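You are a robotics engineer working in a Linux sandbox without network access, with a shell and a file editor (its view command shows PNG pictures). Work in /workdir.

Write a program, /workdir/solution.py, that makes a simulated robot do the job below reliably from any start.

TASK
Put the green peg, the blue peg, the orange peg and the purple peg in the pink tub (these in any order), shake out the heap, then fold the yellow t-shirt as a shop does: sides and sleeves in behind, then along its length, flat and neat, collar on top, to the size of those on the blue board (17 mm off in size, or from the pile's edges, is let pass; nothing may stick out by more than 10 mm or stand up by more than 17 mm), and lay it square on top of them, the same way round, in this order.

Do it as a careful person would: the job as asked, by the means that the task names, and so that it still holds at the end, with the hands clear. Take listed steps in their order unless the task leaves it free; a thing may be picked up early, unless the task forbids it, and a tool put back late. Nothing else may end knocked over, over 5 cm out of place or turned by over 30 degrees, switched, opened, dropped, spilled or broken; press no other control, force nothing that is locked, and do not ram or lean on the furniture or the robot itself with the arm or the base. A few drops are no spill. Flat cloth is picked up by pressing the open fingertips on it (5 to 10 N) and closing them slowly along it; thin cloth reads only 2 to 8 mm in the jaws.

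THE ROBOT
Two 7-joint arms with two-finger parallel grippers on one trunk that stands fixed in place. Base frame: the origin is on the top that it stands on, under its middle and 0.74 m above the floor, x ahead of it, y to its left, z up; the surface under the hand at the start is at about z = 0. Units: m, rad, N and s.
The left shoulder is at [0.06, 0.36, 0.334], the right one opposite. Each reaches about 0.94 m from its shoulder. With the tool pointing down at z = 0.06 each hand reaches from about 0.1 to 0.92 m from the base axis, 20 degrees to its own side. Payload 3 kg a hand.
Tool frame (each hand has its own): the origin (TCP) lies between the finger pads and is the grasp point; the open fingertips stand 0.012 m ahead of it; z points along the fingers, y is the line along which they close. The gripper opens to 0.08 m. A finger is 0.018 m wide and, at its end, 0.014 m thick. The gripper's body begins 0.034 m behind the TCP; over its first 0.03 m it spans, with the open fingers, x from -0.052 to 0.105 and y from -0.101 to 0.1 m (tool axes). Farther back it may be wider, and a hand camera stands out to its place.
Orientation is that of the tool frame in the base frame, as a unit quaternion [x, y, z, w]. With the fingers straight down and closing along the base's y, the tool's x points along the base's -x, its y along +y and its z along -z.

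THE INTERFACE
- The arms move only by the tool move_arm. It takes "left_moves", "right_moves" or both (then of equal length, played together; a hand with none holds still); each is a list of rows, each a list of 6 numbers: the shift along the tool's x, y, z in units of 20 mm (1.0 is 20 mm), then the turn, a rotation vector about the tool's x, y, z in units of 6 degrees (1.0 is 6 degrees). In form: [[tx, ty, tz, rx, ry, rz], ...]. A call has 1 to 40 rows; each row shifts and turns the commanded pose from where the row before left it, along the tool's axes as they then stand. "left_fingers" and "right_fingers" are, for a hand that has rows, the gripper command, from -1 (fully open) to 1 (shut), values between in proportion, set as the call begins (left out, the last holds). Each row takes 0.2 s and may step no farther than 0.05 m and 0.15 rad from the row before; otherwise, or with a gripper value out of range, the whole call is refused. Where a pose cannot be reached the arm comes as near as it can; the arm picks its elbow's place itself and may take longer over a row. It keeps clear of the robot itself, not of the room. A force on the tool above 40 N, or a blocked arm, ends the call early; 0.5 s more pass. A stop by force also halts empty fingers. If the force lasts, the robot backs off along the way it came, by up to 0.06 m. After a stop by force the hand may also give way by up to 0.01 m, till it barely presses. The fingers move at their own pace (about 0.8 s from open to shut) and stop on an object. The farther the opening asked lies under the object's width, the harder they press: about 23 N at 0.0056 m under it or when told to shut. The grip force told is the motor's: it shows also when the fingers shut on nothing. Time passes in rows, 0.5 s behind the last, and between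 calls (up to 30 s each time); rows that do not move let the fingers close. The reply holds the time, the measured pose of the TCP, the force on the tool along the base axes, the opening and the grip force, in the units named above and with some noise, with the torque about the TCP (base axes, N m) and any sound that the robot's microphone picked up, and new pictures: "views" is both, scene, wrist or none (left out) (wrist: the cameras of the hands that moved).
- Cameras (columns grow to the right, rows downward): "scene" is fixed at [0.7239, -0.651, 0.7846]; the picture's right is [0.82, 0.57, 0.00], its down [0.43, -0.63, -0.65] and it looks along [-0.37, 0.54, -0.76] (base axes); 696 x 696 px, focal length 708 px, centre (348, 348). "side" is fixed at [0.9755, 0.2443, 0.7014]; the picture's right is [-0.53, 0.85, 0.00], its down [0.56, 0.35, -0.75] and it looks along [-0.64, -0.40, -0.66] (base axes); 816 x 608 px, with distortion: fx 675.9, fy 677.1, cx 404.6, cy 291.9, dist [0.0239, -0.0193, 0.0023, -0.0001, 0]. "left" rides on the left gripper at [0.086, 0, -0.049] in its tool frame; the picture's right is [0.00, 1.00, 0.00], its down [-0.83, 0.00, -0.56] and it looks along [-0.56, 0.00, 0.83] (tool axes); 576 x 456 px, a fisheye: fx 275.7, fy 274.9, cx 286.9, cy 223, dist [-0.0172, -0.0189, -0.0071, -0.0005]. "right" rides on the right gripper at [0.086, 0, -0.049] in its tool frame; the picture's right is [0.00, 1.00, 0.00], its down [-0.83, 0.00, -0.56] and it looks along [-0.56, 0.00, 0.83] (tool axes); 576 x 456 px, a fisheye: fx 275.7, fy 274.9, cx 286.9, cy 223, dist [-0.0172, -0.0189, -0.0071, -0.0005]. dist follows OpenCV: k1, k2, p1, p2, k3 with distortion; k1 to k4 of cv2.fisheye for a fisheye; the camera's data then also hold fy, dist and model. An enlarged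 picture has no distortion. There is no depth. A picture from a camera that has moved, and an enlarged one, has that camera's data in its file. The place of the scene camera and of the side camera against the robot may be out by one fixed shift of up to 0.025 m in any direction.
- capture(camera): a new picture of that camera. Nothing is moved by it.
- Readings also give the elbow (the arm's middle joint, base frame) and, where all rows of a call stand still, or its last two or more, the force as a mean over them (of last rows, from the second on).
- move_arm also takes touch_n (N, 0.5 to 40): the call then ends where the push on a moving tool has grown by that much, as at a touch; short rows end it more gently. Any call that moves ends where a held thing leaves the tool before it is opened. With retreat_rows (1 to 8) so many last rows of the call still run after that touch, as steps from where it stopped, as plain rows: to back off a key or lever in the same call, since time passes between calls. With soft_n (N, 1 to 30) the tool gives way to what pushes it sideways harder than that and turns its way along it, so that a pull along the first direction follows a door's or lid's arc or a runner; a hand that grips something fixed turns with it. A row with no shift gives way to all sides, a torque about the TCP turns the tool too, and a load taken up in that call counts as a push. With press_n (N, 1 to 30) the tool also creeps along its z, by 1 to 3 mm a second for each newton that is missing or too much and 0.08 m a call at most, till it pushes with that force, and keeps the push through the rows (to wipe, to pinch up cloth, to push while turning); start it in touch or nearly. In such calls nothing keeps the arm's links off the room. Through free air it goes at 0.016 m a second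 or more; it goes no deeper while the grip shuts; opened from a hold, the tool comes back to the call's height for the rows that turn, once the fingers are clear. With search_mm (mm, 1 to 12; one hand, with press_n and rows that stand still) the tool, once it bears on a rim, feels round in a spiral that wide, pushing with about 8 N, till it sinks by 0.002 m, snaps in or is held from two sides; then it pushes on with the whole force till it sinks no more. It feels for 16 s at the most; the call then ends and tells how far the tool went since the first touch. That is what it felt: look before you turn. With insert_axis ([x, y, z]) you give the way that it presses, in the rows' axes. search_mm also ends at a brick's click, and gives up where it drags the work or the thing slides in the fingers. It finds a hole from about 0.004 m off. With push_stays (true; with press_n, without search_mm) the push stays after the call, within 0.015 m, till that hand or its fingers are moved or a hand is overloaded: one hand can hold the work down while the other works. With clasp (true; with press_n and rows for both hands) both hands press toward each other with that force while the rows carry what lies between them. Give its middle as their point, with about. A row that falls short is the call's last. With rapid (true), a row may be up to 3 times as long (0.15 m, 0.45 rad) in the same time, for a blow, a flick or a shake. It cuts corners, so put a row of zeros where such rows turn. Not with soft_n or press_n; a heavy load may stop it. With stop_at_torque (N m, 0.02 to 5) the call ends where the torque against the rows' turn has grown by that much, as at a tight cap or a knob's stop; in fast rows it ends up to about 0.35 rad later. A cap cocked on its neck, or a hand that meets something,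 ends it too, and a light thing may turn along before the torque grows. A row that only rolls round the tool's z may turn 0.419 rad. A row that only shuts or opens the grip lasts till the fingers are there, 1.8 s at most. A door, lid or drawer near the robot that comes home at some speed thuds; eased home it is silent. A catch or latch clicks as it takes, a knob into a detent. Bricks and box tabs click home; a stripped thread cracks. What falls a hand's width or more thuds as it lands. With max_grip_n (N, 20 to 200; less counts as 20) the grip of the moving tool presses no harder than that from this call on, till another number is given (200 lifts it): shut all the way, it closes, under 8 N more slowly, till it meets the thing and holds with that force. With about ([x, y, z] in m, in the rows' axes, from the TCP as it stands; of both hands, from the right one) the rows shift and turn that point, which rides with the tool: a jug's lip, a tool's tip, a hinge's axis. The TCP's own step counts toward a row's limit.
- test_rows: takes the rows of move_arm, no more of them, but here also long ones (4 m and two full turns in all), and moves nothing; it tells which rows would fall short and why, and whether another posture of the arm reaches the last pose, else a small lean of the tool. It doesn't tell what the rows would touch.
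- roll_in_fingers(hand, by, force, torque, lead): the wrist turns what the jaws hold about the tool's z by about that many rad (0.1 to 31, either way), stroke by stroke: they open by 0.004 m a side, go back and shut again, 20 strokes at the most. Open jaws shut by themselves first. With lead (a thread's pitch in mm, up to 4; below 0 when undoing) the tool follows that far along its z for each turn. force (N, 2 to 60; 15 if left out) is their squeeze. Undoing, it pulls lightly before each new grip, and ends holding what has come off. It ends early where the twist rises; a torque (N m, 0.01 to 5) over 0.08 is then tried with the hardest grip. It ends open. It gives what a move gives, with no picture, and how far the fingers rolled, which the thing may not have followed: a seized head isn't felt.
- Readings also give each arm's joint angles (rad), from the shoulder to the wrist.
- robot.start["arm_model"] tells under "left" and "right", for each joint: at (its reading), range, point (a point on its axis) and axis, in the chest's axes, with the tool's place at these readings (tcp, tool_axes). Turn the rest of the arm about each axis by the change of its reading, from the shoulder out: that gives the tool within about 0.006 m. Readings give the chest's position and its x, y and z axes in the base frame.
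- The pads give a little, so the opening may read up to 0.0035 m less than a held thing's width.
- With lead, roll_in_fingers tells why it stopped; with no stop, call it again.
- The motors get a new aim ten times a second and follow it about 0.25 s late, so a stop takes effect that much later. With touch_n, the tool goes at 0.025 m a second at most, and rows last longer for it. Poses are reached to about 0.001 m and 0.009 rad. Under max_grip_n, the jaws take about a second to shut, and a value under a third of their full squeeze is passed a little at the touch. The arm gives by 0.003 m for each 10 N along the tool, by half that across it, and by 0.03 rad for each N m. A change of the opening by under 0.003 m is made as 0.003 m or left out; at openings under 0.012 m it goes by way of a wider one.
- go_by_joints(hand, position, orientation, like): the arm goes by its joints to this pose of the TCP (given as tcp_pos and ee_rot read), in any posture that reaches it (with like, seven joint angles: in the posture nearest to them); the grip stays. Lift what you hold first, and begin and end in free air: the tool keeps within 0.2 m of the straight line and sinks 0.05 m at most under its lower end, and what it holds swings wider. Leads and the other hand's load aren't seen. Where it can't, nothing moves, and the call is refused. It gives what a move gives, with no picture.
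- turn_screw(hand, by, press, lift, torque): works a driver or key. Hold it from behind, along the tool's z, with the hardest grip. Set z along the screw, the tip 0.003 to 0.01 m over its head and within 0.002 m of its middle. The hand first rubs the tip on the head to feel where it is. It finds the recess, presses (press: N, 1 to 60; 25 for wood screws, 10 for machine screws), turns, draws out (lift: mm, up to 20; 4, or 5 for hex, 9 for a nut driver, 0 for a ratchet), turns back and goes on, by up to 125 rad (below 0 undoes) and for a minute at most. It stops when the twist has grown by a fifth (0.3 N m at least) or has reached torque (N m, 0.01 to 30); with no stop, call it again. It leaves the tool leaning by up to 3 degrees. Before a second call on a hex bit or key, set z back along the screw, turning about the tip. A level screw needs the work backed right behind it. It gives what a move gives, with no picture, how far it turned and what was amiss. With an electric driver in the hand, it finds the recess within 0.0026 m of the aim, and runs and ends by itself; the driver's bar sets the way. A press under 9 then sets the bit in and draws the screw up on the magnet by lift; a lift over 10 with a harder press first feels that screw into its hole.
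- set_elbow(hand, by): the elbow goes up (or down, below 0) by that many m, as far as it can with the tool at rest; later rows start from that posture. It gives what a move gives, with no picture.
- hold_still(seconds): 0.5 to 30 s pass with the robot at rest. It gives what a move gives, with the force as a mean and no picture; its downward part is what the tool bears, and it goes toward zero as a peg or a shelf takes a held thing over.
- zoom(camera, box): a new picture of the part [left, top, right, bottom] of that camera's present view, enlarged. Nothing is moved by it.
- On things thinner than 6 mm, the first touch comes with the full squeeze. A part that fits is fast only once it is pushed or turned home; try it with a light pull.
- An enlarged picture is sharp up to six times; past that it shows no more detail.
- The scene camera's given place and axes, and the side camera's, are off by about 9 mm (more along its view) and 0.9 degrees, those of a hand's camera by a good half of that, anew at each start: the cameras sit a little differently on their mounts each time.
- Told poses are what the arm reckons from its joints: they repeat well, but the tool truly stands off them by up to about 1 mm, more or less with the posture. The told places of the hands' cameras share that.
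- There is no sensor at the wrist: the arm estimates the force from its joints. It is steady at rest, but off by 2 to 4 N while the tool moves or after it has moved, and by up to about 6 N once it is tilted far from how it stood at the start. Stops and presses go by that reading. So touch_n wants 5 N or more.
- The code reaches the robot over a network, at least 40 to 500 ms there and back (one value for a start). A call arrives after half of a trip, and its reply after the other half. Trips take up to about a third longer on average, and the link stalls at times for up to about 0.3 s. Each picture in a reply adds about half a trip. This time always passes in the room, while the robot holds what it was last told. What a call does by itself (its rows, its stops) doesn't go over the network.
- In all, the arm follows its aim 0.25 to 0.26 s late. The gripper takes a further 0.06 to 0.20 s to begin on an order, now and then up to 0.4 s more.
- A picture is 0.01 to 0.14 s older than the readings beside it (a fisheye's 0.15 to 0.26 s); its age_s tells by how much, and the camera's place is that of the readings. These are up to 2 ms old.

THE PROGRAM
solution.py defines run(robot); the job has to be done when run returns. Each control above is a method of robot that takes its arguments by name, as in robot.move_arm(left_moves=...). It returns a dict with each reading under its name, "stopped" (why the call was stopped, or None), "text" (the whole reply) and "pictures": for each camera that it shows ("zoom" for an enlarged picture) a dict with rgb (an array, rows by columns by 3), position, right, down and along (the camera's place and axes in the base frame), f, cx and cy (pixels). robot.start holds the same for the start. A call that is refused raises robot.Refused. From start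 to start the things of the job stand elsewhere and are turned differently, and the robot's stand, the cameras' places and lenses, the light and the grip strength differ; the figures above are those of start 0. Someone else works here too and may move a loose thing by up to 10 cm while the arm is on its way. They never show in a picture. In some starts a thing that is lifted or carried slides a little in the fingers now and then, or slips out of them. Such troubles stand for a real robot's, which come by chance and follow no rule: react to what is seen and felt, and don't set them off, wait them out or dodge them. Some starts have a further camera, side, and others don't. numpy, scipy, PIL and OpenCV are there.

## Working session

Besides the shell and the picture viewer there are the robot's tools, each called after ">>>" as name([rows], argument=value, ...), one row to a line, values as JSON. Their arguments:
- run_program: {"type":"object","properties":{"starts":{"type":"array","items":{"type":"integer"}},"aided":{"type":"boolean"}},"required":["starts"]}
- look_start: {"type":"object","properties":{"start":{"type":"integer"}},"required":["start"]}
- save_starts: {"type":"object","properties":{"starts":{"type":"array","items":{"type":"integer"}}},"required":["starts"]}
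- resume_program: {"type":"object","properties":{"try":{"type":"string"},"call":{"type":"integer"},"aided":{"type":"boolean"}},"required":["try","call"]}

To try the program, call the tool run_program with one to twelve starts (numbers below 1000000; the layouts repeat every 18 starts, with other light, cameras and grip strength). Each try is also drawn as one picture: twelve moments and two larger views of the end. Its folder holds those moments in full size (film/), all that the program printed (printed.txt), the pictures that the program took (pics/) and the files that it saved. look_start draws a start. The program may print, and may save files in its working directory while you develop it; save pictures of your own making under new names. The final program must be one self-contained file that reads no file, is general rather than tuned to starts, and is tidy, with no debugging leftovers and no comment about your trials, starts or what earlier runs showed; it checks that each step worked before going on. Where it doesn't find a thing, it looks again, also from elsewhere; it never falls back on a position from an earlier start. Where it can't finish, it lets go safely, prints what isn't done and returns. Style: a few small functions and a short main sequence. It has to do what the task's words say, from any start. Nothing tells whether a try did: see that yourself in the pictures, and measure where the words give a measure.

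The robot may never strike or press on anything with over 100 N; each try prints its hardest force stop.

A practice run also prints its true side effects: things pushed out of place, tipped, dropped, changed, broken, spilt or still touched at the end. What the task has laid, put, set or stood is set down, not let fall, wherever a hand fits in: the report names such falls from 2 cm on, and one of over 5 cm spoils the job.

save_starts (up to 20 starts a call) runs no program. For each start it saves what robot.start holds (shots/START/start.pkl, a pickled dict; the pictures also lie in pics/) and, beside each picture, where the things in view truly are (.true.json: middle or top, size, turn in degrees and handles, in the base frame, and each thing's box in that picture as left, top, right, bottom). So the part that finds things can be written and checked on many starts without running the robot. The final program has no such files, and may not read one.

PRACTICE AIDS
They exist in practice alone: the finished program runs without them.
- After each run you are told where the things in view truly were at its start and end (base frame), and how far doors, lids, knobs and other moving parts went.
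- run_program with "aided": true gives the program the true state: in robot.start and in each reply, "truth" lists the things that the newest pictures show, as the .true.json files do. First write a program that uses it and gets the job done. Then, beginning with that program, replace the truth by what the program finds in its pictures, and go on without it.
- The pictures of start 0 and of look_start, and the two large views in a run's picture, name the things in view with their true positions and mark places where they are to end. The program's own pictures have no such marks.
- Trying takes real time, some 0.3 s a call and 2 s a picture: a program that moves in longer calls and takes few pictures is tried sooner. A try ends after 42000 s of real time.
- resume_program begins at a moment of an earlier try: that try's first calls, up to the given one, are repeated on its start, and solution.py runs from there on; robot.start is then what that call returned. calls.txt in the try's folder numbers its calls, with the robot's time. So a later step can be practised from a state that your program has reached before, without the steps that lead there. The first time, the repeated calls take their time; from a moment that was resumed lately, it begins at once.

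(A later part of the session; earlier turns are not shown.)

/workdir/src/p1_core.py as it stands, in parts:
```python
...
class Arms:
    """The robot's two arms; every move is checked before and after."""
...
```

```bash
cd /workdir && for s in 180 184 189 191; do echo == $s; f=runs/018_start$s/log.txt; n=$(grep -n "as far as the arm can" $f | head -1 | cut -d: -f1); grep -n "as far as the arm can" $f | head -3 | cut -c1-260; awk '/PLAN/{l=NR} END{print l}' $f; l=$(awk '/PLAN/{l=NR} END{print l}' $f); sed -n "$l,$((l+14))p" $f | cut -c1-420; tail -2 $f | cut -c1-420; done
```

```text
== 180
127:       ["right hand out of reach, approached as far as the arm can: row 27 (row 27: the arm would meet the robot's body; short by 0.025 m and 0.0 rad)"]
135:       ["right hand out of reach, approached as far as the arm can: row 27 (row 27: the arm would meet the robot's body; short by 0.023 m and 0.0 rad)"]
143:       ["right hand out of reach, approached as far as the arm can: row 1 (row 1: the arm would meet the robot's body; short by 0.01 m and 0.017 rad)"]
139
   PLAN #4 lack 0.000 cost 1 cpu 0.1
       left [[0.482, 0.15, 0.1, 44, 0, 0], [0.482, 0.15, 0.012, 44, 0, 0], [0.492, 0.139, 0.06, 44, 0, 0], [0.567, 0.063, 0.16, 44, 1, 4], [0.497, 0.134, 0.06, 44, 1, 17], [0.473, 0.158, 0.026, 44, 0, -2], [0.442, 0.19, 0.026, 44, 0, -1], [0.442, 0.19, 0.12, 44, 1, 13]]
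       right [[0.202, -0.12, 0.1, 224, -5, 1], [0.202, -0.12, 0.012, 224, -1, 0], [0.213, -0.13, 0.06, 224, -4, 0], [0.288, -0.207, 0.16, 224, -11, 0], [0.218, -0.135, 0.06, 224, -4, 1], [0.194, -0.111, 0.026, 224, -2, 26], [0.163, -0.079, 0.026, 224, -2, 26], [0.163, -0.079, 0.12, 224, -1, 0]]
84 move_arm fold_first_side/pinch/follow/play t=244.5 real=1866  | l5 [0.482, 0.1497, 0.0714] [45, 0, 0] F[1.5, 1.9, 0.4] g0.0548 0.1 el[0.21, 0.27, 0.61] | r5 [0.2027, -0.1196, 0.0813] [-136, -4, 1] F[0.7, 0.1, -0.1] g0.0554 0.0 el[0.16, -0.36, 0.65]
       ["right hand out of reach, approached as far as the arm can: row 1 (row 1: the arm would meet the robot's body; short by 0.01 m and 0.017 rad)"]
85 move_arm fold_first_side/pinch/follow/play t=245.5 real=1870  | l4 [0.4814, 0.1499, 0.0424] [44, 0, 0] F[1.0, 0.2, 0.0] g0.0548 0.1 el[0.23, 0.26, 0.59] | r4 [0.2028, -0.1196, 0.0813] [-136, -3, 1] F[0.8, 0.0, -0.1] g0.0554 0.0 el[0.16, -0.36, 0.65]
       ["right hand out of reach, approached as far as the arm can: row 1 (row 1: the arm would meet the robot's body; short by 0.039 m and 0.052 rad)"]
86 move_arm fold_first_side/pinch/follow/play t=246.4 real=1874  | l4 [0.4814, 0.1499, 0.0331] [44, 0, 0] F[1.1, 1.1, 1.3] g0.0548 0.1 el[0.24, 0.25, 0.59] | r4 [0.2027, -0.1196, 0.0813] [-136, -3, 1] F[0.8, 0.0, -0.1] g0.0554 0.0 el[0.16, -0.36, 0.65]
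       ["right hand out of reach, approached as far as the arm can: row 1 (row 1: the arm would meet the robot's body; short by 0.028 m and 0.017 rad)"]
87 move_arm fold_first_side/pinch/follow/play t=247.4 real=1880  | l4 [0.4813, 0.15, 0.0294] [45, 0, 0] F[1.8, -0.2, -0.2] g0.0548 0.1 el[0.24, 0.25, 0.59] | r4 [0.2027, -0.1196, 0.0813] [-136, -3, 1] F[0.8, 0.0, 0.0] g0.0554 0.0 el[0.16, -0.36, 0.65]
       ["right hand out of reach, approached as far as the arm can: row 1 (row 1: the arm would meet the robot's body; short by 0.028 m and 0.017 rad)"]
88 move_arm fold_first_side/pinch/follow/play t=248.3 real=1887  | l4 [0.4814, 0.1498, 0.0267] [45, 0, 0] F[1.3, 0.7, 1.1] g0.0548 0.1 el[0.24, 0.25, 0.58] | r4 [0.2027, -0.1196, 0.0813] [-136, -3, 1] F[0.8, 0.0, -0.1] g0.0554 0.1 el[0.16, -0.36, 0.65]
       ["right hand out of reach, approached as far as the arm can: row 1 (row 1: the arm would meet the robot's body; short by 0.028 m and 0.017 rad)"]
89 move_arm fold_first_side/pinch/follow/play t=249.2 real=1899  | l4 [0.4817, 0.1496, 0.0255] [45, 0, 0] F[0.9, 0.8, 0.4] g0.0548 0.0 el[0.24, 0.25, 0.58] | r4 [0.2027, -0.1196, 0.0813] [-136, -3, 1] F[0.8, 0.1, -0.1] g0.0554 0.1 el[0.16, -0.36, 0.65]
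       ["right hand out of reach, approached as far as the arm can: row 1 (row 1: the arm would meet the robot's body; short by 0.028 m and 0.017 rad)"]
3108 move_arm fold_first_side/pinch/follow/play t=3029.9 real=41987  | l4 [0.4815, 0.15, 0.0243] [44, 0, 0] F[1.3, 0.9, -0.6] g0.0548 0.1 el[0.24, 0.25, 0.58] | r4 [0.2028, -0.1196, 0.0813] [-136, -3, 1] F[0.4, 0.4, 0.1] g0.0554 0.0 el[0.16, -0.36, 0.65]
       ["right hand out of reach, approached as far as the arm can: row 1 (row 1: the arm would meet the robot's body; short by 0.028 m and 0.017 rad)"]
== 184
124:       ["right hand out of reach, approached as far as the arm can: row 7 (row 7: the arm would meet the robot's body; short by 0.0 m and 0.052 rad)"]
126:       ["right hand out of reach, approached as far as the arm can: row 1 (row 1: the arm would meet the robot's body; short by 0.0 m and 0.087 rad)"]
128:       ["right hand out of reach, approached as far as the arm can: row 1 (row 1: the arm would meet the robot's body; short by 0.0 m and 0.087 rad)"]
105
   PLAN #1 lack 0.000 cost 0 cpu 0.0
       left [[0.415, 0.138, 0.1, -41, 0, 0], [0.415, 0.138, 0.012, -41, 0, 0], [0.337, 0.047, 0.25, -41, 0, 0], [0.224, -0.077, 0.5, -45, 0, 0], [0.12, -0.181, 0.47, -45, 0, 0], [0.265, -0.036, 0.265, -45, 0, 0], [0.41, 0.109, 0.06, -45, 0, 0], [0.436, 0.135, 0.023, -45, 0, -25], [0.468, 0.167, 0.023, -45, 0, -25], [0.468, 0.167, 0.12, -45, 0, 0]]
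       right [[0.63, -0.048, 0.1, 139, 0, 0], [0.63, -0.048, 0.012, 139, 0, 0], [0.552, -0.139, 0.25, 139, 0, 0], [0.423, -0.276, 0.5, 135, 0, 0], [0.319, -0.38, 0.47, 135, 0, 0], [0.464, -0.235, 0.265, 135, 0, 0], [0.609, -0.09, 0.06, 135, 0, -1], [0.635, -0.064, 0.023, 135, 0, 24], [0.667, -0.032, 0.023, 135, 0, 24], [0.667, -0.032, 0.12, 135, 0, -1]]
66 move_arm lay_flat/pinch/follow/play t=187.9 real=1473  | l5 [0.4154, 0.1384, 0.0149] [-40, 0, 0] F[-0.4, -1.9, 2.6] g0.0446 0.1 el[0.22, 0.24, 0.59] | r5 [0.6301, -0.0483, 0.0145] [140, 0, 0] F[-3.7, -2.7, 3.6] g0.0448 0.4 el[0.29, -0.2, 0.5]
67 move_arm lay_flat/pinch/shut/play t=191.2 real=1532  | l3 [0.4153, 0.1379, 0.0148] [-41, 0, 0] F[-1.3, -1.4, 4.0] g0.003 22.5 el[0.22, 0.24, 0.59] | r3 [0.6302, -0.0483, 0.0147] [140, 0, 0] F[-1.3, -1.9, 1.9] g0.0024 23.4 el[0.29, -0.2, 0.5]
68 move_arm fold_shirt/lay_flat/follow/play t=194.5 real=1600  | l13 [0.2239, -0.0751, 0.4988] [-45, 0, 0] F[2.6, -0.8, -1.1] g0.003 22.9 el[0.04, 0.37, 0.66] | r13 [0.4226, -0.2727, 0.4991] [135, 0, 0] F[-2.5, -1.8, -3.2] g0.0024 22.9 el[-0.02, -0.44, 0.64]
69 move_arm fold_shirt/lay_flat/shake/play t=196.7 real=1651  | l7 [0.2241, -0.0749, 0.499] [-45, 0, 0] F[0.9, -0.7, -0.1] g0.003 22.9 el[0.04, 0.37, 0.66] | r7 [0.4228, -0.273, 0.4989] [135, 0, 0] F[-3.1, -2.7, -1.3] g0.0024 22.6 el[-0.02, -0.44, 0.64]
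70 move_arm lay_down/lay_down/follow/play t=202.1 real=1759  | l24 [0.4356, 0.1354, 0.023] [-45, 0, -25] F[0.5, 0.2, 1.0] g0.0027 22.4 el[0.26, 0.3, 0.58] | r24 [0.6357, -0.0648, 0.0232] [135, 0, 24] F[-0.9, -2.9, -2.8] g0.0024 22.8 el[0.31, -0.18, 0.44]
71 move_arm lay_down/lay_down/follow/play t=205.9 real=1794  | l12 [0.4683, 0.1682, 0.1208] [-45, 0, 0] F[0.2, -1.5, 1.5] g0.0159 0.1 el[0.17, 0.31, 0.64] | r12 [0.6677, -0.0317, 0.1194] [135, 0, -1] F[-2.1, -1.4, -2.4] g0.0165 0.0 el[0.27, -0.2, 0.52]
72 move_arm look/go/travel/play t=210.5 real=1809  | l19 [0.2996, 0.6597, 0.3191] [0, 0, 0] F[1.5, -0.9, 0.6] g0.0159 0.1 el[-0.06, 0.36, 0.64] | r19 [0.4702, -0.0465, 0.4224] [37, 22, 0] F[-1.0, -1.7, -3.1] g0.0165 0.1 el[0.14, -0.27, 0.64]
      SHIRT {'centre': [0.384, -0.119, 0.005], 'corners': [[0.656, -0.076, 0.003], [0.435, 0.153, 0.007], [0.155, -0.023, 0.011], [0.424, -0.344, 0.019]], 'top_z': 0.031, 'own_corners': [[0.656, -0.076, 0.003], [0.435, 0.153, 0.007], [0.169, -0.029, 0.007], [0.446, -0.323, 0.012]], 'lies_open': 0.97, 'neck': [0.241, -0.261, 0.002]}
73 zoom fold_shirt/see_shirt/look_saved/look t=None real=1812 
       ['1.21 times; it has an f, cx and cy of its own']
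      SHIRT {'centre': [0.384, -0.119, 0.005], 'corners': [[0.656, -0.076, 0.003], [0.435, 0.153, 0.007], [0.155, -0.023, 0.011], [0.424, -0.344, 0.019]], 'top_z': 0.031, 'own_corners': [[0.656, -0.076, 0.003], [0.435, 0.153, 0.007], [0.169, -0.029, 0.007], [0.446, -0.323, 0.012]], 'lies_open': 0.97, 'neck': [0.241, -0.261, 0.002]}
   NEXT fold_first_side yaw 44.6 len 0.450 middle [ 0.39  -0.107] front True Site(hem=array([0.554, 0.054]), yaw=45, middle=array([ 0.39843651, -0.10156349]))
11969 move_arm ready/go/travel/play t=10008.5 real=41999  | l27 [0.4792, 0.0982, 0.15] [-135, 0, 0] F[0.2, -1.2, -0.4] g0.0548 0.0 el[0.17, 0.29, 0.63] | r27 [0.1955, -0.1753, 0.1498] [74, 13, -2] F[-5.2, 3.5, -2.2] g0.0556 0.0 el[0.2, -0.57, 0.55]
       ["right hand out of reach, approached as far as the arm can: row 1 (row 1: the arm would meet the robot's body; short by 0.0 m and 0.087 rad)"]
== 189
88:       ['right hand out of reach, approached as far as the arm can: row 1']
111:       ['right hand out of reach, approached as far as the arm can: row 1']
136:       ["right hand out of reach, approached as far as the arm can: row 8 (row 8: the arm would meet the robot's body; short by 0.0 m and 0.122 rad)"]
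114
   PLAN #1 lack 0.000 cost 0 cpu 0.0
       left [[0.386, 0.187, 0.1, -33, 5, 0], [0.386, 0.187, 0.012, -33, 8, 0], [0.32, 0.087, 0.25, -33, 2, 0], [0.219, -0.042, 0.5, -40, 0, 0], [0.124, -0.155, 0.47, -40, 0, 0], [0.256, 0.002, 0.265, -40, 1, 0], [0.388, 0.159, 0.06, -40, 6, 3], [0.412, 0.187, 0.023, -40, 8, -22], [0.441, 0.222, 0.023, -40, 8, -22], [0.441, 0.222, 0.12, -40, 5, 2]]
       right [[0.622, 0.029, 0.1, -33, 0, 0], [0.622, 0.029, 0.012, -33, 0, 0], [0.556, -0.071, 0.25, -33, 0, 0], [0.434, -0.223, 0.5, -40, 0, 0], [0.34, -0.336, 0.47, -40, 0, 0], [0.471, -0.179, 0.265, -40, 0, 1], [0.603, -0.022, 0.06, -40, -1, 5], [0.627, 0.007, 0.023, -40, -2, -19], [0.656, 0.041, 0.023, -40, -2, -17], [0.656, 0.041, 0.12, -40, -1, 6]]
68 move_arm lay_flat/pinch/follow/play t=199.9 real=1522  | l5 [0.3865, 0.1866, 0.0157] [-34, 8, 0] F[0.0, 0.2, 5.3] g0.0454 0.3 el[0.22, 0.27, 0.6] | r5 [0.6225, 0.0298, 0.0154] [-34, 0, 0] F[-0.3, -1.3, 6.6] g0.0448 0.2 el[0.28, -0.16, 0.47]
69 move_arm lay_flat/pinch/shut/play t=203.1 real=1587  | l3 [0.3868, 0.1861, 0.0155] [-33, 8, 0] F[0.4, 0.8, 7.1] g0.003 20.7 el[0.22, 0.27, 0.6] | r3 [0.6231, 0.0294, 0.0154] [-34, 0, 1] F[-0.1, -2.2, 6.1] g0.0028 20.8 el[0.28, -0.16, 0.47]
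70 move_arm fold_shirt/lay_flat/follow/play t=206.6 real=1674  | l13 [0.2187, -0.0445, 0.4974] [-40, 1, 0] F[1.4, 0.7, -0.8] g0.003 21.3 el[0.01, 0.38, 0.66] | r13 [0.4357, -0.2216, 0.498] [-40, 0, 0] F[0.6, -0.4, -0.4] g0.0028 20.8 el[0.02, -0.45, 0.64]
71 move_arm fold_shirt/lay_flat/shake/play t=208.9 real=1718  | l7 [0.2195, -0.044, 0.4979] [-40, 1, 0] F[1.4, 0.8, 1.3] g0.003 20.8 el[0.01, 0.38, 0.66] | r7 [0.4351, -0.2209, 0.498] [-40, 0, 0] F[1.3, -0.9, 0.1] g0.0028 20.9 el[0.02, -0.45, 0.64]
72 move_arm lay_down/lay_down/follow/play t=214.3 real=1810  | l23 [0.4121, 0.1865, 0.0229] [-40, 8, -22] F[-0.1, 0.6, -0.1] g0.003 20.6 el[0.25, 0.32, 0.6] | r23 [0.6265, 0.0064, 0.0229] [-40, -2, -19] F[0.7, -1.3, -0.5] g0.0028 20.5 el[0.28, -0.14, 0.43]
73 move_arm lay_down/lay_down/follow/play t=217.4 real=1839  | l11 [0.4405, 0.2222, 0.1196] [-40, 5, 2] F[0.1, 0.3, 0.1] g0.016 0.1 el[0.15, 0.33, 0.65] | r11 [0.6562, 0.042, 0.1204] [-40, -1, 5] F[0.9, -2.5, -0.2] g0.0158 0.1 el[0.26, -0.16, 0.51]
74 move_arm look/go/travel/play t=221.7 real=1853  | l17 [0.2997, 0.6608, 0.3196] [0, 0, 0] F[0.1, 0.0, 0.7] g0.016 0.0 el[-0.05, 0.36, 0.64] | r17 [0.4615, 0.0088, 0.4215] [43, 22, 0] F[0.7, 0.7, -0.3] g0.0158 0.2 el[0.17, -0.26, 0.62]
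      SHIRT {'centre': [0.378, -0.067, 0.005], 'corners': [[0.644, 0.005, 0.004], [0.411, 0.202, 0.013], [0.153, 0.016, 0.009], [0.423, -0.293, 0.014]], 'top_z': 0.027, 'own_corners': [[0.644, 0.005, 0.004], [0.403, 0.2, 0.006], [0.175, 0.008, 0.007], [0.459, -0.247, 0.007]], 'lies_open': 0.94, 'neck': [0.249, -0.221, 0.002]}
75 zoom fold_shirt/see_shirt/look_saved/look t=None real=1856 
       ['1.19 times; it has an f, cx and cy of its own']
      SHIRT {'centre': [0.378, -0.067, 0.005], 'corners': [[0.644, 0.005, 0.004], [0.411, 0.202, 0.013], [0.153, 0.016, 0.009], [0.423, -0.293, 0.014]], 'top_z': 0.027, 'own_corners': [[0.644, 0.005, 0.004], [0.403, 0.2, 0.006], [0.175, 0.008, 0.007], [0.459, -0.247, 0.007]], 'lies_open': 0.94, 'neck': [0.249, -0.221, 0.002]}
   NEXT fold_first_side yaw 49.6 len 0.455 middle [ 0.384 -0.058] front True Site(hem=array([0.536, 0.117]), yaw=50, middle=array([ 0.39458673, -0.05152978]))
10336 move_arm ready/go/travel/play t=10114.5 real=41999  | l24 [0.4519, 0.1559, 0.1503] [1, 0, 0] F[2.0, 0.7, -1.0] g0.03 0.1 el[0.14, 0.32, 0.65] | r24 [0.1931, -0.1445, 0.1495] [-164, -7, 1] F[-2.1, -3.1, -1.1] g0.0298 0.0 el[0.19, -0.56, 0.55]
       ["right hand out of reach, approached as far as the arm can: row 1 (row 1: the arm would meet the robot's body; short by 0.0 m and 0.14 rad)"]
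== 191
128:       ["right hand out of reach, approached as far as the arm can: row 8 (row 8: the arm would meet the robot's body; short by 0.0 m and 0.087 rad)"]
130:       ["right hand out of reach, approached as far as the arm can: row 1 (row 1: the arm would meet the robot's body; short by 0.0 m and 0.105 rad)"]
132:       ["right hand out of reach, approached as far as the arm can: row 1 (row 1: the arm would meet the robot's body; short by 0.0 m and 0.105 rad)"]
109
   PLAN #1 lack 0.000 cost 0 cpu 0.0
       left [[0.4, 0.17, 0.1, -34, 4, 0], [0.4, 0.17, 0.012, -34, 6, 0], [0.333, 0.071, 0.25, -34, 1, 0], [0.237, -0.06, 0.5, -40, 0, 0], [0.142, -0.173, 0.47, -40, 0, 0], [0.274, -0.016, 0.265, -40, 0, 0], [0.406, 0.141, 0.06, -40, 0, 0], [0.43, 0.169, 0.023, -40, 0, -25], [0.459, 0.204, 0.023, -40, 0, -25], [0.459, 0.204, 0.12, -40, 0, 0]]
       right [[0.635, 0.012, 0.1, 146, 8, 0], [0.635, 0.012, 0.012, 146, 12, 0], [0.569, -0.088, 0.25, 146, 2, 0], [0.452, -0.241, 0.5, 140, 0, 0], [0.358, -0.354, 0.47, 140, 0, 0], [0.489, -0.197, 0.265, 140, 0, 0], [0.621, -0.04, 0.06, 140, 2, 0], [0.645, -0.011, 0.023, 141, 3, 24], [0.674, 0.023, 0.023, 141, 6, 17], [0.674, 0.023, 0.12, 140, 4, -5]]
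67 move_arm lay_flat/pinch/follow/play t=198.7 real=1555  | l5 [0.4004, 0.1704, 0.0147] [-34, 6, 0] F[-4.0, 4.2, 18.5] g0.0447 0.0 el[0.24, 0.29, 0.6] | r5 [0.6358, 0.0119, 0.016] [146, 12, 0] F[2.5, -0.7, 3.0] g0.0455 0.0 el[0.24, -0.12, 0.46]
68 move_arm lay_flat/pinch/shut/play t=201.5 real=1620  | l3 [0.4008, 0.1702, 0.0149] [-34, 6, 0] F[-0.9, 2.2, 10.2] g0.0025 29.3 el[0.24, 0.29, 0.6] | r3 [0.6362, 0.0122, 0.0161] [146, 12, 0] F[2.1, -1.2, 3.9] g0.0025 28.9 el[0.24, -0.12, 0.46]
69 move_arm fold_shirt/lay_flat/follow/play t=205.8 real=1710  | l13 [0.238, -0.0623, 0.4979] [-40, 1, 0] F[0.4, 1.1, -0.3] g0.0025 28.9 el[-0.0, 0.35, 0.66] | r13 [0.4519, -0.2418, 0.4984] [140, 0, 0] F[-0.2, 0.4, -0.2] g0.0025 29.1 el[0.05, -0.49, 0.63]
70 move_arm fold_shirt/lay_flat/shake/play t=208.2 real=1752  | l7 [0.2385, -0.0619, 0.4983] [-40, 1, 0] F[0.8, 1.2, -0.2] g0.0025 29.0 el[-0.0, 0.35, 0.66] | r7 [0.4519, -0.2418, 0.498] [140, 0, 0] F[0.2, 0.7, -1.2] g0.0025 29.4 el[0.05, -0.49, 0.63]
71 move_arm lay_down/lay_down/follow/play t=214.6 real=1851  | l24 [0.4304, 0.1681, 0.0233] [-40, 0, -25] F[1.0, 1.0, 0.3] g0.0022 28.7 el[0.28, 0.39, 0.57] | r24 [0.6441, -0.013, 0.0224] [141, 3, 24] F[1.4, 0.9, -0.2] g0.0025 28.9 el[0.28, -0.13, 0.39]
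72 move_arm lay_down/lay_down/follow/play t=218.5 real=1883  | l12 [0.4585, 0.2046, 0.1205] [-40, 0, 0] F[0.2, 1.0, 0.1] g0.0163 0.1 el[0.17, 0.34, 0.64] | r12 [0.675, 0.0246, 0.1187] [140, 4, -5] F[0.0, -0.1, -1.1] g0.0165 0.0 el[0.24, -0.13, 0.49]
73 move_arm look/go/travel/play t=223.2 real=1899  | l19 [0.2986, 0.6576, 0.3229] [0, 0, 0] F[-0.3, 0.5, -1.2] g0.0163 0.0 el[0.0, 0.3, 0.65] | r19 [0.4816, -0.0115, 0.4225] [39, 22, 0] F[0.8, 0.4, -0.8] g0.0165 0.0 el[0.12, -0.17, 0.59]
      SHIRT {'centre': [0.399, -0.088, 0.004], 'corners': [[0.662, -0.016, 0.002], [0.425, 0.184, 0.009], [0.16, -0.022, 0.004], [0.432, -0.314, 0.013]], 'top_z': 0.026, 'own_corners': [[0.662, -0.016, 0.002], [0.425, 0.184, 0.009], [0.17, -0.02, 0.007], [0.464, -0.249, 0.009]], 'lies_open': 0.95, 'neck': [0.27, -0.243, 0.002]}
74 zoom fold_shirt/see_shirt/look_saved/look t=None real=1904 
       ['1.21 times; it has an f, cx and cy of its own']
      SHIRT {'centre': [0.399, -0.088, 0.004], 'corners': [[0.662, -0.016, 0.002], [0.425, 0.184, 0.009], [0.16, -0.022, 0.004], [0.432, -0.314, 0.013]], 'top_z': 0.026, 'own_corners': [[0.662, -0.016, 0.002], [0.425, 0.184, 0.009], [0.17, -0.02, 0.007], [0.464, -0.249, 0.009]], 'lies_open': 0.95, 'neck': [0.27, -0.243, 0.002]}
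   NEXT fold_first_side yaw 49.5 len 0.445 middle [ 0.405 -0.075] front True Site(hem=array([0.554, 0.099]), yaw=50, middle=array([ 0.41258673, -0.06952978]))
10611 move_arm ready/go/travel/play t=10982.9 real=41998  | l24 [0.4723, 0.1347, 0.1501] [-130, 0, 0] F[-1.1, 2.5, 1.6] g0.0452 0.1 el[0.16, 0.32, 0.64] | r24 [0.2172, -0.1576, 0.1496] [-167, -6, 0] F[2.2, 1.6, -1.3] g0.0455 0.1 el[0.17, -0.57, 0.56]
       ["right hand out of reach, approached as far as the arm can: row 1 (row 1: the arm would meet the robot's body; short by 0.0 m and 0.105 rad)"]
```

```bash
cd /workdir
for s in 180 184 189 191; do f=runs/018_start$s/log.txt; head -220 $f > /tmp/h; mv /tmp/h $f; done
sed -n 118,138p runs/018_start180/log.txt | cut -c1-400; echo; sed -n 119,126p runs/018_start184/log.txt | cut -c1-400; echo;  sed -n 128,137p runs/018_start189/log.txt | cut -c1-400; echo;  sed -n 123,129p runs/018_start191/log.txt | cut -c1-400; du -sh runs/018_*
```

```text
      SHIRT {'centre': [0.391, -0.06, 0.004], 'corners': [[0.663, -0.017, 0.005], [0.446, 0.201, 0.004], [0.149, 0.02, 0.008], [0.405, -0.286, 0.01]], 'top_z': 0.027, 'own_corners': [[0.663, -0.017, 0.005], [0.438, 0.195, 0.002], [0.16, 0.018, 0.006], [0.432, -0.258, 0.001]], 'lies_open': 0.94, 'neck': [0.249, -0.2, 0.002]}
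73 zoom fold_shirt/see_shirt/look_saved/look t=None real=1774 
       ['1.21 times; it has an f, cx and cy of its own']
      SHIRT {'centre': [0.391, -0.06, 0.004], 'corners': [[0.663, -0.017, 0.005], [0.446, 0.201, 0.004], [0.149, 0.02, 0.008], [0.405, -0.286, 0.01]], 'top_z': 0.027, 'own_corners': [[0.663, -0.017, 0.005], [0.438, 0.195, 0.002], [0.16, 0.018, 0.006], [0.432, -0.258, 0.001]], 'lies_open': 0.94, 'neck': [0.249, -0.2, 0.002]}
   NEXT fold_first_side yaw 44.4 len 0.450 middle [ 0.394 -0.052] front True Site(hem=array([0.563, 0.108]), yaw=45, middle=array([ 0.40743651, -0.04756349]))
74 move_arm ready/go/travel/play t=220.4 real=1799  | l22 [0.4839, 0.1501, 0.1006] [-135, 0, 0] F[1.4, -0.2, 0.0] g0.0548 0.0 el[0.2, 0.3, 0.62] | r22 [0.204, -0.1199, 0.0989] [45, 4, -2] F[-0.3, -0.8, -0.4] g0.0554 0.1 el[0.11, -0.36, 0.66]
75 test_rows plan_logged/approach/ready/shortfall t=None real=1801 
       ["right hand would fall short: row 2, 3 (row 2: the arm would meet the robot's body; short by 0.01 m and 0.017 rad; another posture of the arm reaches the last pose)"]
76 move_arm ready/go/travel/play t=226.8 real=1817  | l29 [0.4801, 0.1498, 0.1249] [-135, 0, 0] F[1.2, 0.5, 0.9] g0.0548 0.0 el[0.18, 0.31, 0.63] | r29 [0.2022, -0.1199, 0.1507] [-136, -5, 1] F[0.3, -0.8, 0.8] g0.0554 0.0 el[0.23, -0.54, 0.55]
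       ["right hand out of reach, approached as far as the arm can: row 27 (row 27: the arm would meet the robot's body; short by 0.025 m and 0.0 rad)"]
77 move_arm ready/go/travel/play t=228.6 real=1823  | l3 [0.4816, 0.1505, 0.1004] [-136, 0, 0] F[1.5, 1.3, 1.0] g0.0548 0.1 el[0.2, 0.3, 0.62] | r3 [0.2022, -0.1197, 0.0995] [-136, -5, 1] F[-0.6, -0.3, 0.5] g0.0554 0.1 el[0.17, -0.41, 0.64]
78 test_rows plan_logged/approach/ready/shortfall t=None real=1824 
       ["right hand would fall short: row 2, 3 (row 2: the arm would meet the robot's body; short by 0.021 m and 0.017 rad; another posture of the arm reaches the last pose)"]
79 move_arm ready/go/travel/play t=235.4 real=1841  | l29 [0.4818, 0.15, 0.1001] [45, 0, 0] F[1.7, 0.7, -0.3] g0.0548 0.2 el[0.19, 0.29, 0.62] | r29 [0.2023, -0.1197, 0.1001] [45, 5, -1] F[0.1, -1.1, 0.1] g0.0554 0.1 el[0.13, -0.38, 0.65]
80 test_rows plan_logged/approach/ready/shortfall t=None real=1842 
       ["right hand would fall short: row 2, 3 (row 2: the arm would meet the robot's body; short by 0.011 m and 0.017 rad; another posture of the arm reaches the last pose)"]
81 move_arm ready/go/travel/play t=241.7 real=1858  | l29 [0.482, 0.1497, 0.1251] [45, 0, 0] F[1.5, 0.5, 0.5] g0.0548 0.0 el[0.17, 0.3, 0.63] | r29 [0.2023, -0.1198, 0.1485] [-135, -5, 1] F[-0.8, -0.9, 0.7] g0.0554 0.1 el[0.23, -0.53, 0.55]
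       ["right hand out of reach, approached as far as the arm can: row 27 (row 27: the arm would meet the robot's body; short by 0.023 m and 0.0 rad)"]
82 move_arm ready/go/travel/play t=243.4 real=1863  | l2 [0.4815, 0.1508, 0.0994] [44, 0, 0] F[0.8, 0.0, -0.4] g0.0548 0.0 el[0.19, 0.29, 0.62] | r2 [0.2024, -0.1196, 0.1001] [-136, -5, 1] F[-0.8, -0.8, 1.4] g0.0554 0.0 el[0.17, -0.41, 0.64]
83 test_rows plan_logged/approach/ready/shortfall t=None real=1864 
       ["right hand would fall short: row 2, 3 (row 2: the arm would meet the robot's body; short by 0.01 m and 0.0 rad; another posture of the arm reaches the last pose)"]

   NEXT fold_first_side yaw 44.6 len 0.450 middle [ 0.39  -0.107] front True Site(hem=array([0.554, 0.054]), yaw=45, middle=array([ 0.39843651, -0.10156349]))
74 move_arm ready/go/travel/play t=220.2 real=1836  | l22 [0.4796, 0.0981, 0.099] [-135, 0, 0] F[1.7, 0.0, 3.2] g0.0548 0.2 el[0.2, 0.26, 0.62] | r22 [0.1965, -0.1755, 0.099] [44, 19, -3] F[-2.3, -0.4, -2.8] g0.0556 0.1 el[0.1, -0.37, 0.66]
75 test_rows plan_logged/approach/ready/shortfall t=None real=1837 
       ["right hand would fall short: row 3, 10, 11, 12, 13, 14 (row 3: the arm would meet the robot's body; short by 0.042 m and 0.035 rad; another posture of the arm reaches the last pose)"]
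76 move_arm ready/go/travel/play t=222.3 real=1843  | l33 [0.4794, 0.0981, 0.1501] [-135, 0, 0] F[1.8, -1.0, -1.0] g0.0548 0.0 el[0.17, 0.29, 0.63] | r33 [0.1957, -0.1752, 0.1499] [74, 13, -2] F[-3.1, 0.4, -1.9] g0.0556 0.1 el[0.2, -0.57, 0.54]
       ["right hand out of reach, approached as far as the arm can: row 7 (row 7: the arm would meet the robot's body; short by 0.0 m and 0.052 rad)"]
77 move_arm ready/go/travel/play t=223.1 real=1847  | l27 [0.4794, 0.0981, 0.15] [-135, 0, 0] F[1.8, -0.9, -1.0] g0.0548 0.1 el[0.17, 0.29, 0.63] | r27 [0.1956, -0.1754, 0.1498] [74, 13, -2] F[-2.7, 0.2, -1.7] g0.0556 0.0 el[0.2, -0.57, 0.55]
       ["right hand out of reach, approached as far as the arm can: row 1 (row 1: the arm would meet the robot's body; short by 0.0 m and 0.087 rad)"]

   NEXT fold_first_side yaw 49.6 len 0.455 middle [ 0.384 -0.058] front True Site(hem=array([0.536, 0.117]), yaw=50, middle=array([ 0.39458673, -0.05152978]))
76 move_arm ready/go/travel/play t=232.1 real=1884  | l32 [0.4543, 0.1567, 0.099] [-130, 0, 0] F[0.6, 0.3, 0.6] g0.03 0.0 el[0.18, 0.29, 0.63] | r32 [0.1932, -0.1445, 0.1008] [-130, -12, 0] F[-0.9, -1.6, 0.5] g0.0298 0.0 el[0.13, -0.39, 0.65]
77 test_rows plan_logged/approach/ready/shortfall t=None real=1886 
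       ["right hand would fall short: row 2, 3, 11, 12, 13, 14 (row 2: the arm would meet the robot's body; short by 0.004 m and 0.0 rad; another posture of the arm reaches the last pose)"]
78 move_arm ready/go/travel/play t=238.5 real=1904  | l27 [0.4517, 0.156, 0.0996] [50, 0, 0] F[0.7, 0.8, 1.5] g0.03 0.1 el[0.17, 0.29, 0.63] | r27 [0.1938, -0.1445, 0.1001] [-130, -12, 1] F[-0.1, -0.2, 1.3] g0.0298 0.0 el[0.12, -0.39, 0.65]
79 test_rows plan_logged/approach/ready/shortfall t=None real=1905 
       ["right hand would fall short: row 2, 3 (row 2: the arm would meet the robot's body; short by 0.004 m and 0.0 rad; another posture of the arm reaches the last pose)"]
80 move_arm ready/go/travel/play t=241.1 real=1913  | l31 [0.4519, 0.1554, 0.1506] [8, 0, 0] F[0.1, 0.5, 1.5] g0.03 0.1 el[0.14, 0.32, 0.65] | r31 [0.1932, -0.1446, 0.1495] [-164, -7, 1] F[0.2, -0.7, -1.1] g0.0298 0.1 el[0.19, -0.56, 0.55]
       ["right hand out of reach, approached as far as the arm can: row 8 (row 8: the arm would meet the robot's body; short by 0.0 m and 0.122 rad)"]
81 move_arm ready/go/travel/play t=242.0 real=1917  | l24 [0.4515, 0.1557, 0.1498] [5, 0, 0] F[0.6, -0.9, 1.5] g0.03 0.0 el[0.14, 0.32, 0.65] | r24 [0.1931, -0.1445, 0.1495] [-164, -7, 1] F[0.0, -0.7, -1.0] g0.0298 0.2 el[0.19, -0.56, 0.55]

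   NEXT fold_first_side yaw 49.5 len 0.445 middle [ 0.405 -0.075] front True Site(hem=array([0.554, 0.099]), yaw=50, middle=array([ 0.41258673, -0.06952978]))
75 move_arm ready/go/travel/play t=236.2 real=1951  | l32 [0.4729, 0.1346, 0.0983] [-130, 0, 0] F[0.0, 0.4, -1.9] g0.0452 0.1 el[0.21, 0.32, 0.62] | r32 [0.2176, -0.1572, 0.1003] [-131, -11, 0] F[0.4, -0.1, 0.6] g0.0455 0.1 el[0.18, -0.45, 0.63]
76 test_rows plan_logged/approach/ready/shortfall t=None real=1954 
       ["right hand would fall short: row 2, 3, 10, 11, 12, 13, 14, 15 (row 2: the arm would meet the robot's body; short by 0.007 m and 0.0 rad; another posture of the arm reaches the last pose)"]
77 move_arm ready/go/travel/play t=238.9 real=1964  | l31 [0.4726, 0.1353, 0.1497] [-130, 0, 0] F[-0.1, 1.9, -0.3] g0.0452 0.1 el[0.16, 0.32, 0.64] | r31 [0.2172, -0.1575, 0.1495] [-167, -6, 0] F[1.1, 1.0, -0.8] g0.0455 0.0 el[0.17, -0.57, 0.56]
       ["right hand out of reach, approached as far as the arm can: row 8 (row 8: the arm would meet the robot's body; short by 0.0 m and 0.087 rad)"]
78 move_arm ready/go/travel/play t=239.9 real=1969  | l24 [0.4726, 0.1353, 0.1497] [-130, 0, 0] F[0.0, 1.9, -0.4] g0.0452 0.1 el[0.16, 0.32, 0.64] | r24 [0.2173, -0.1574, 0.1495] [-167, -6, 0] F[1.1, 1.0, -0.8] g0.0455 0.1 el[0.17, -0.57, 0.56]
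25M	runs/018_start180
50M	runs/018_start182
39M	runs/018_start183
23M	runs/018_start184
25M	runs/018_start189
25M	runs/018_start191
```

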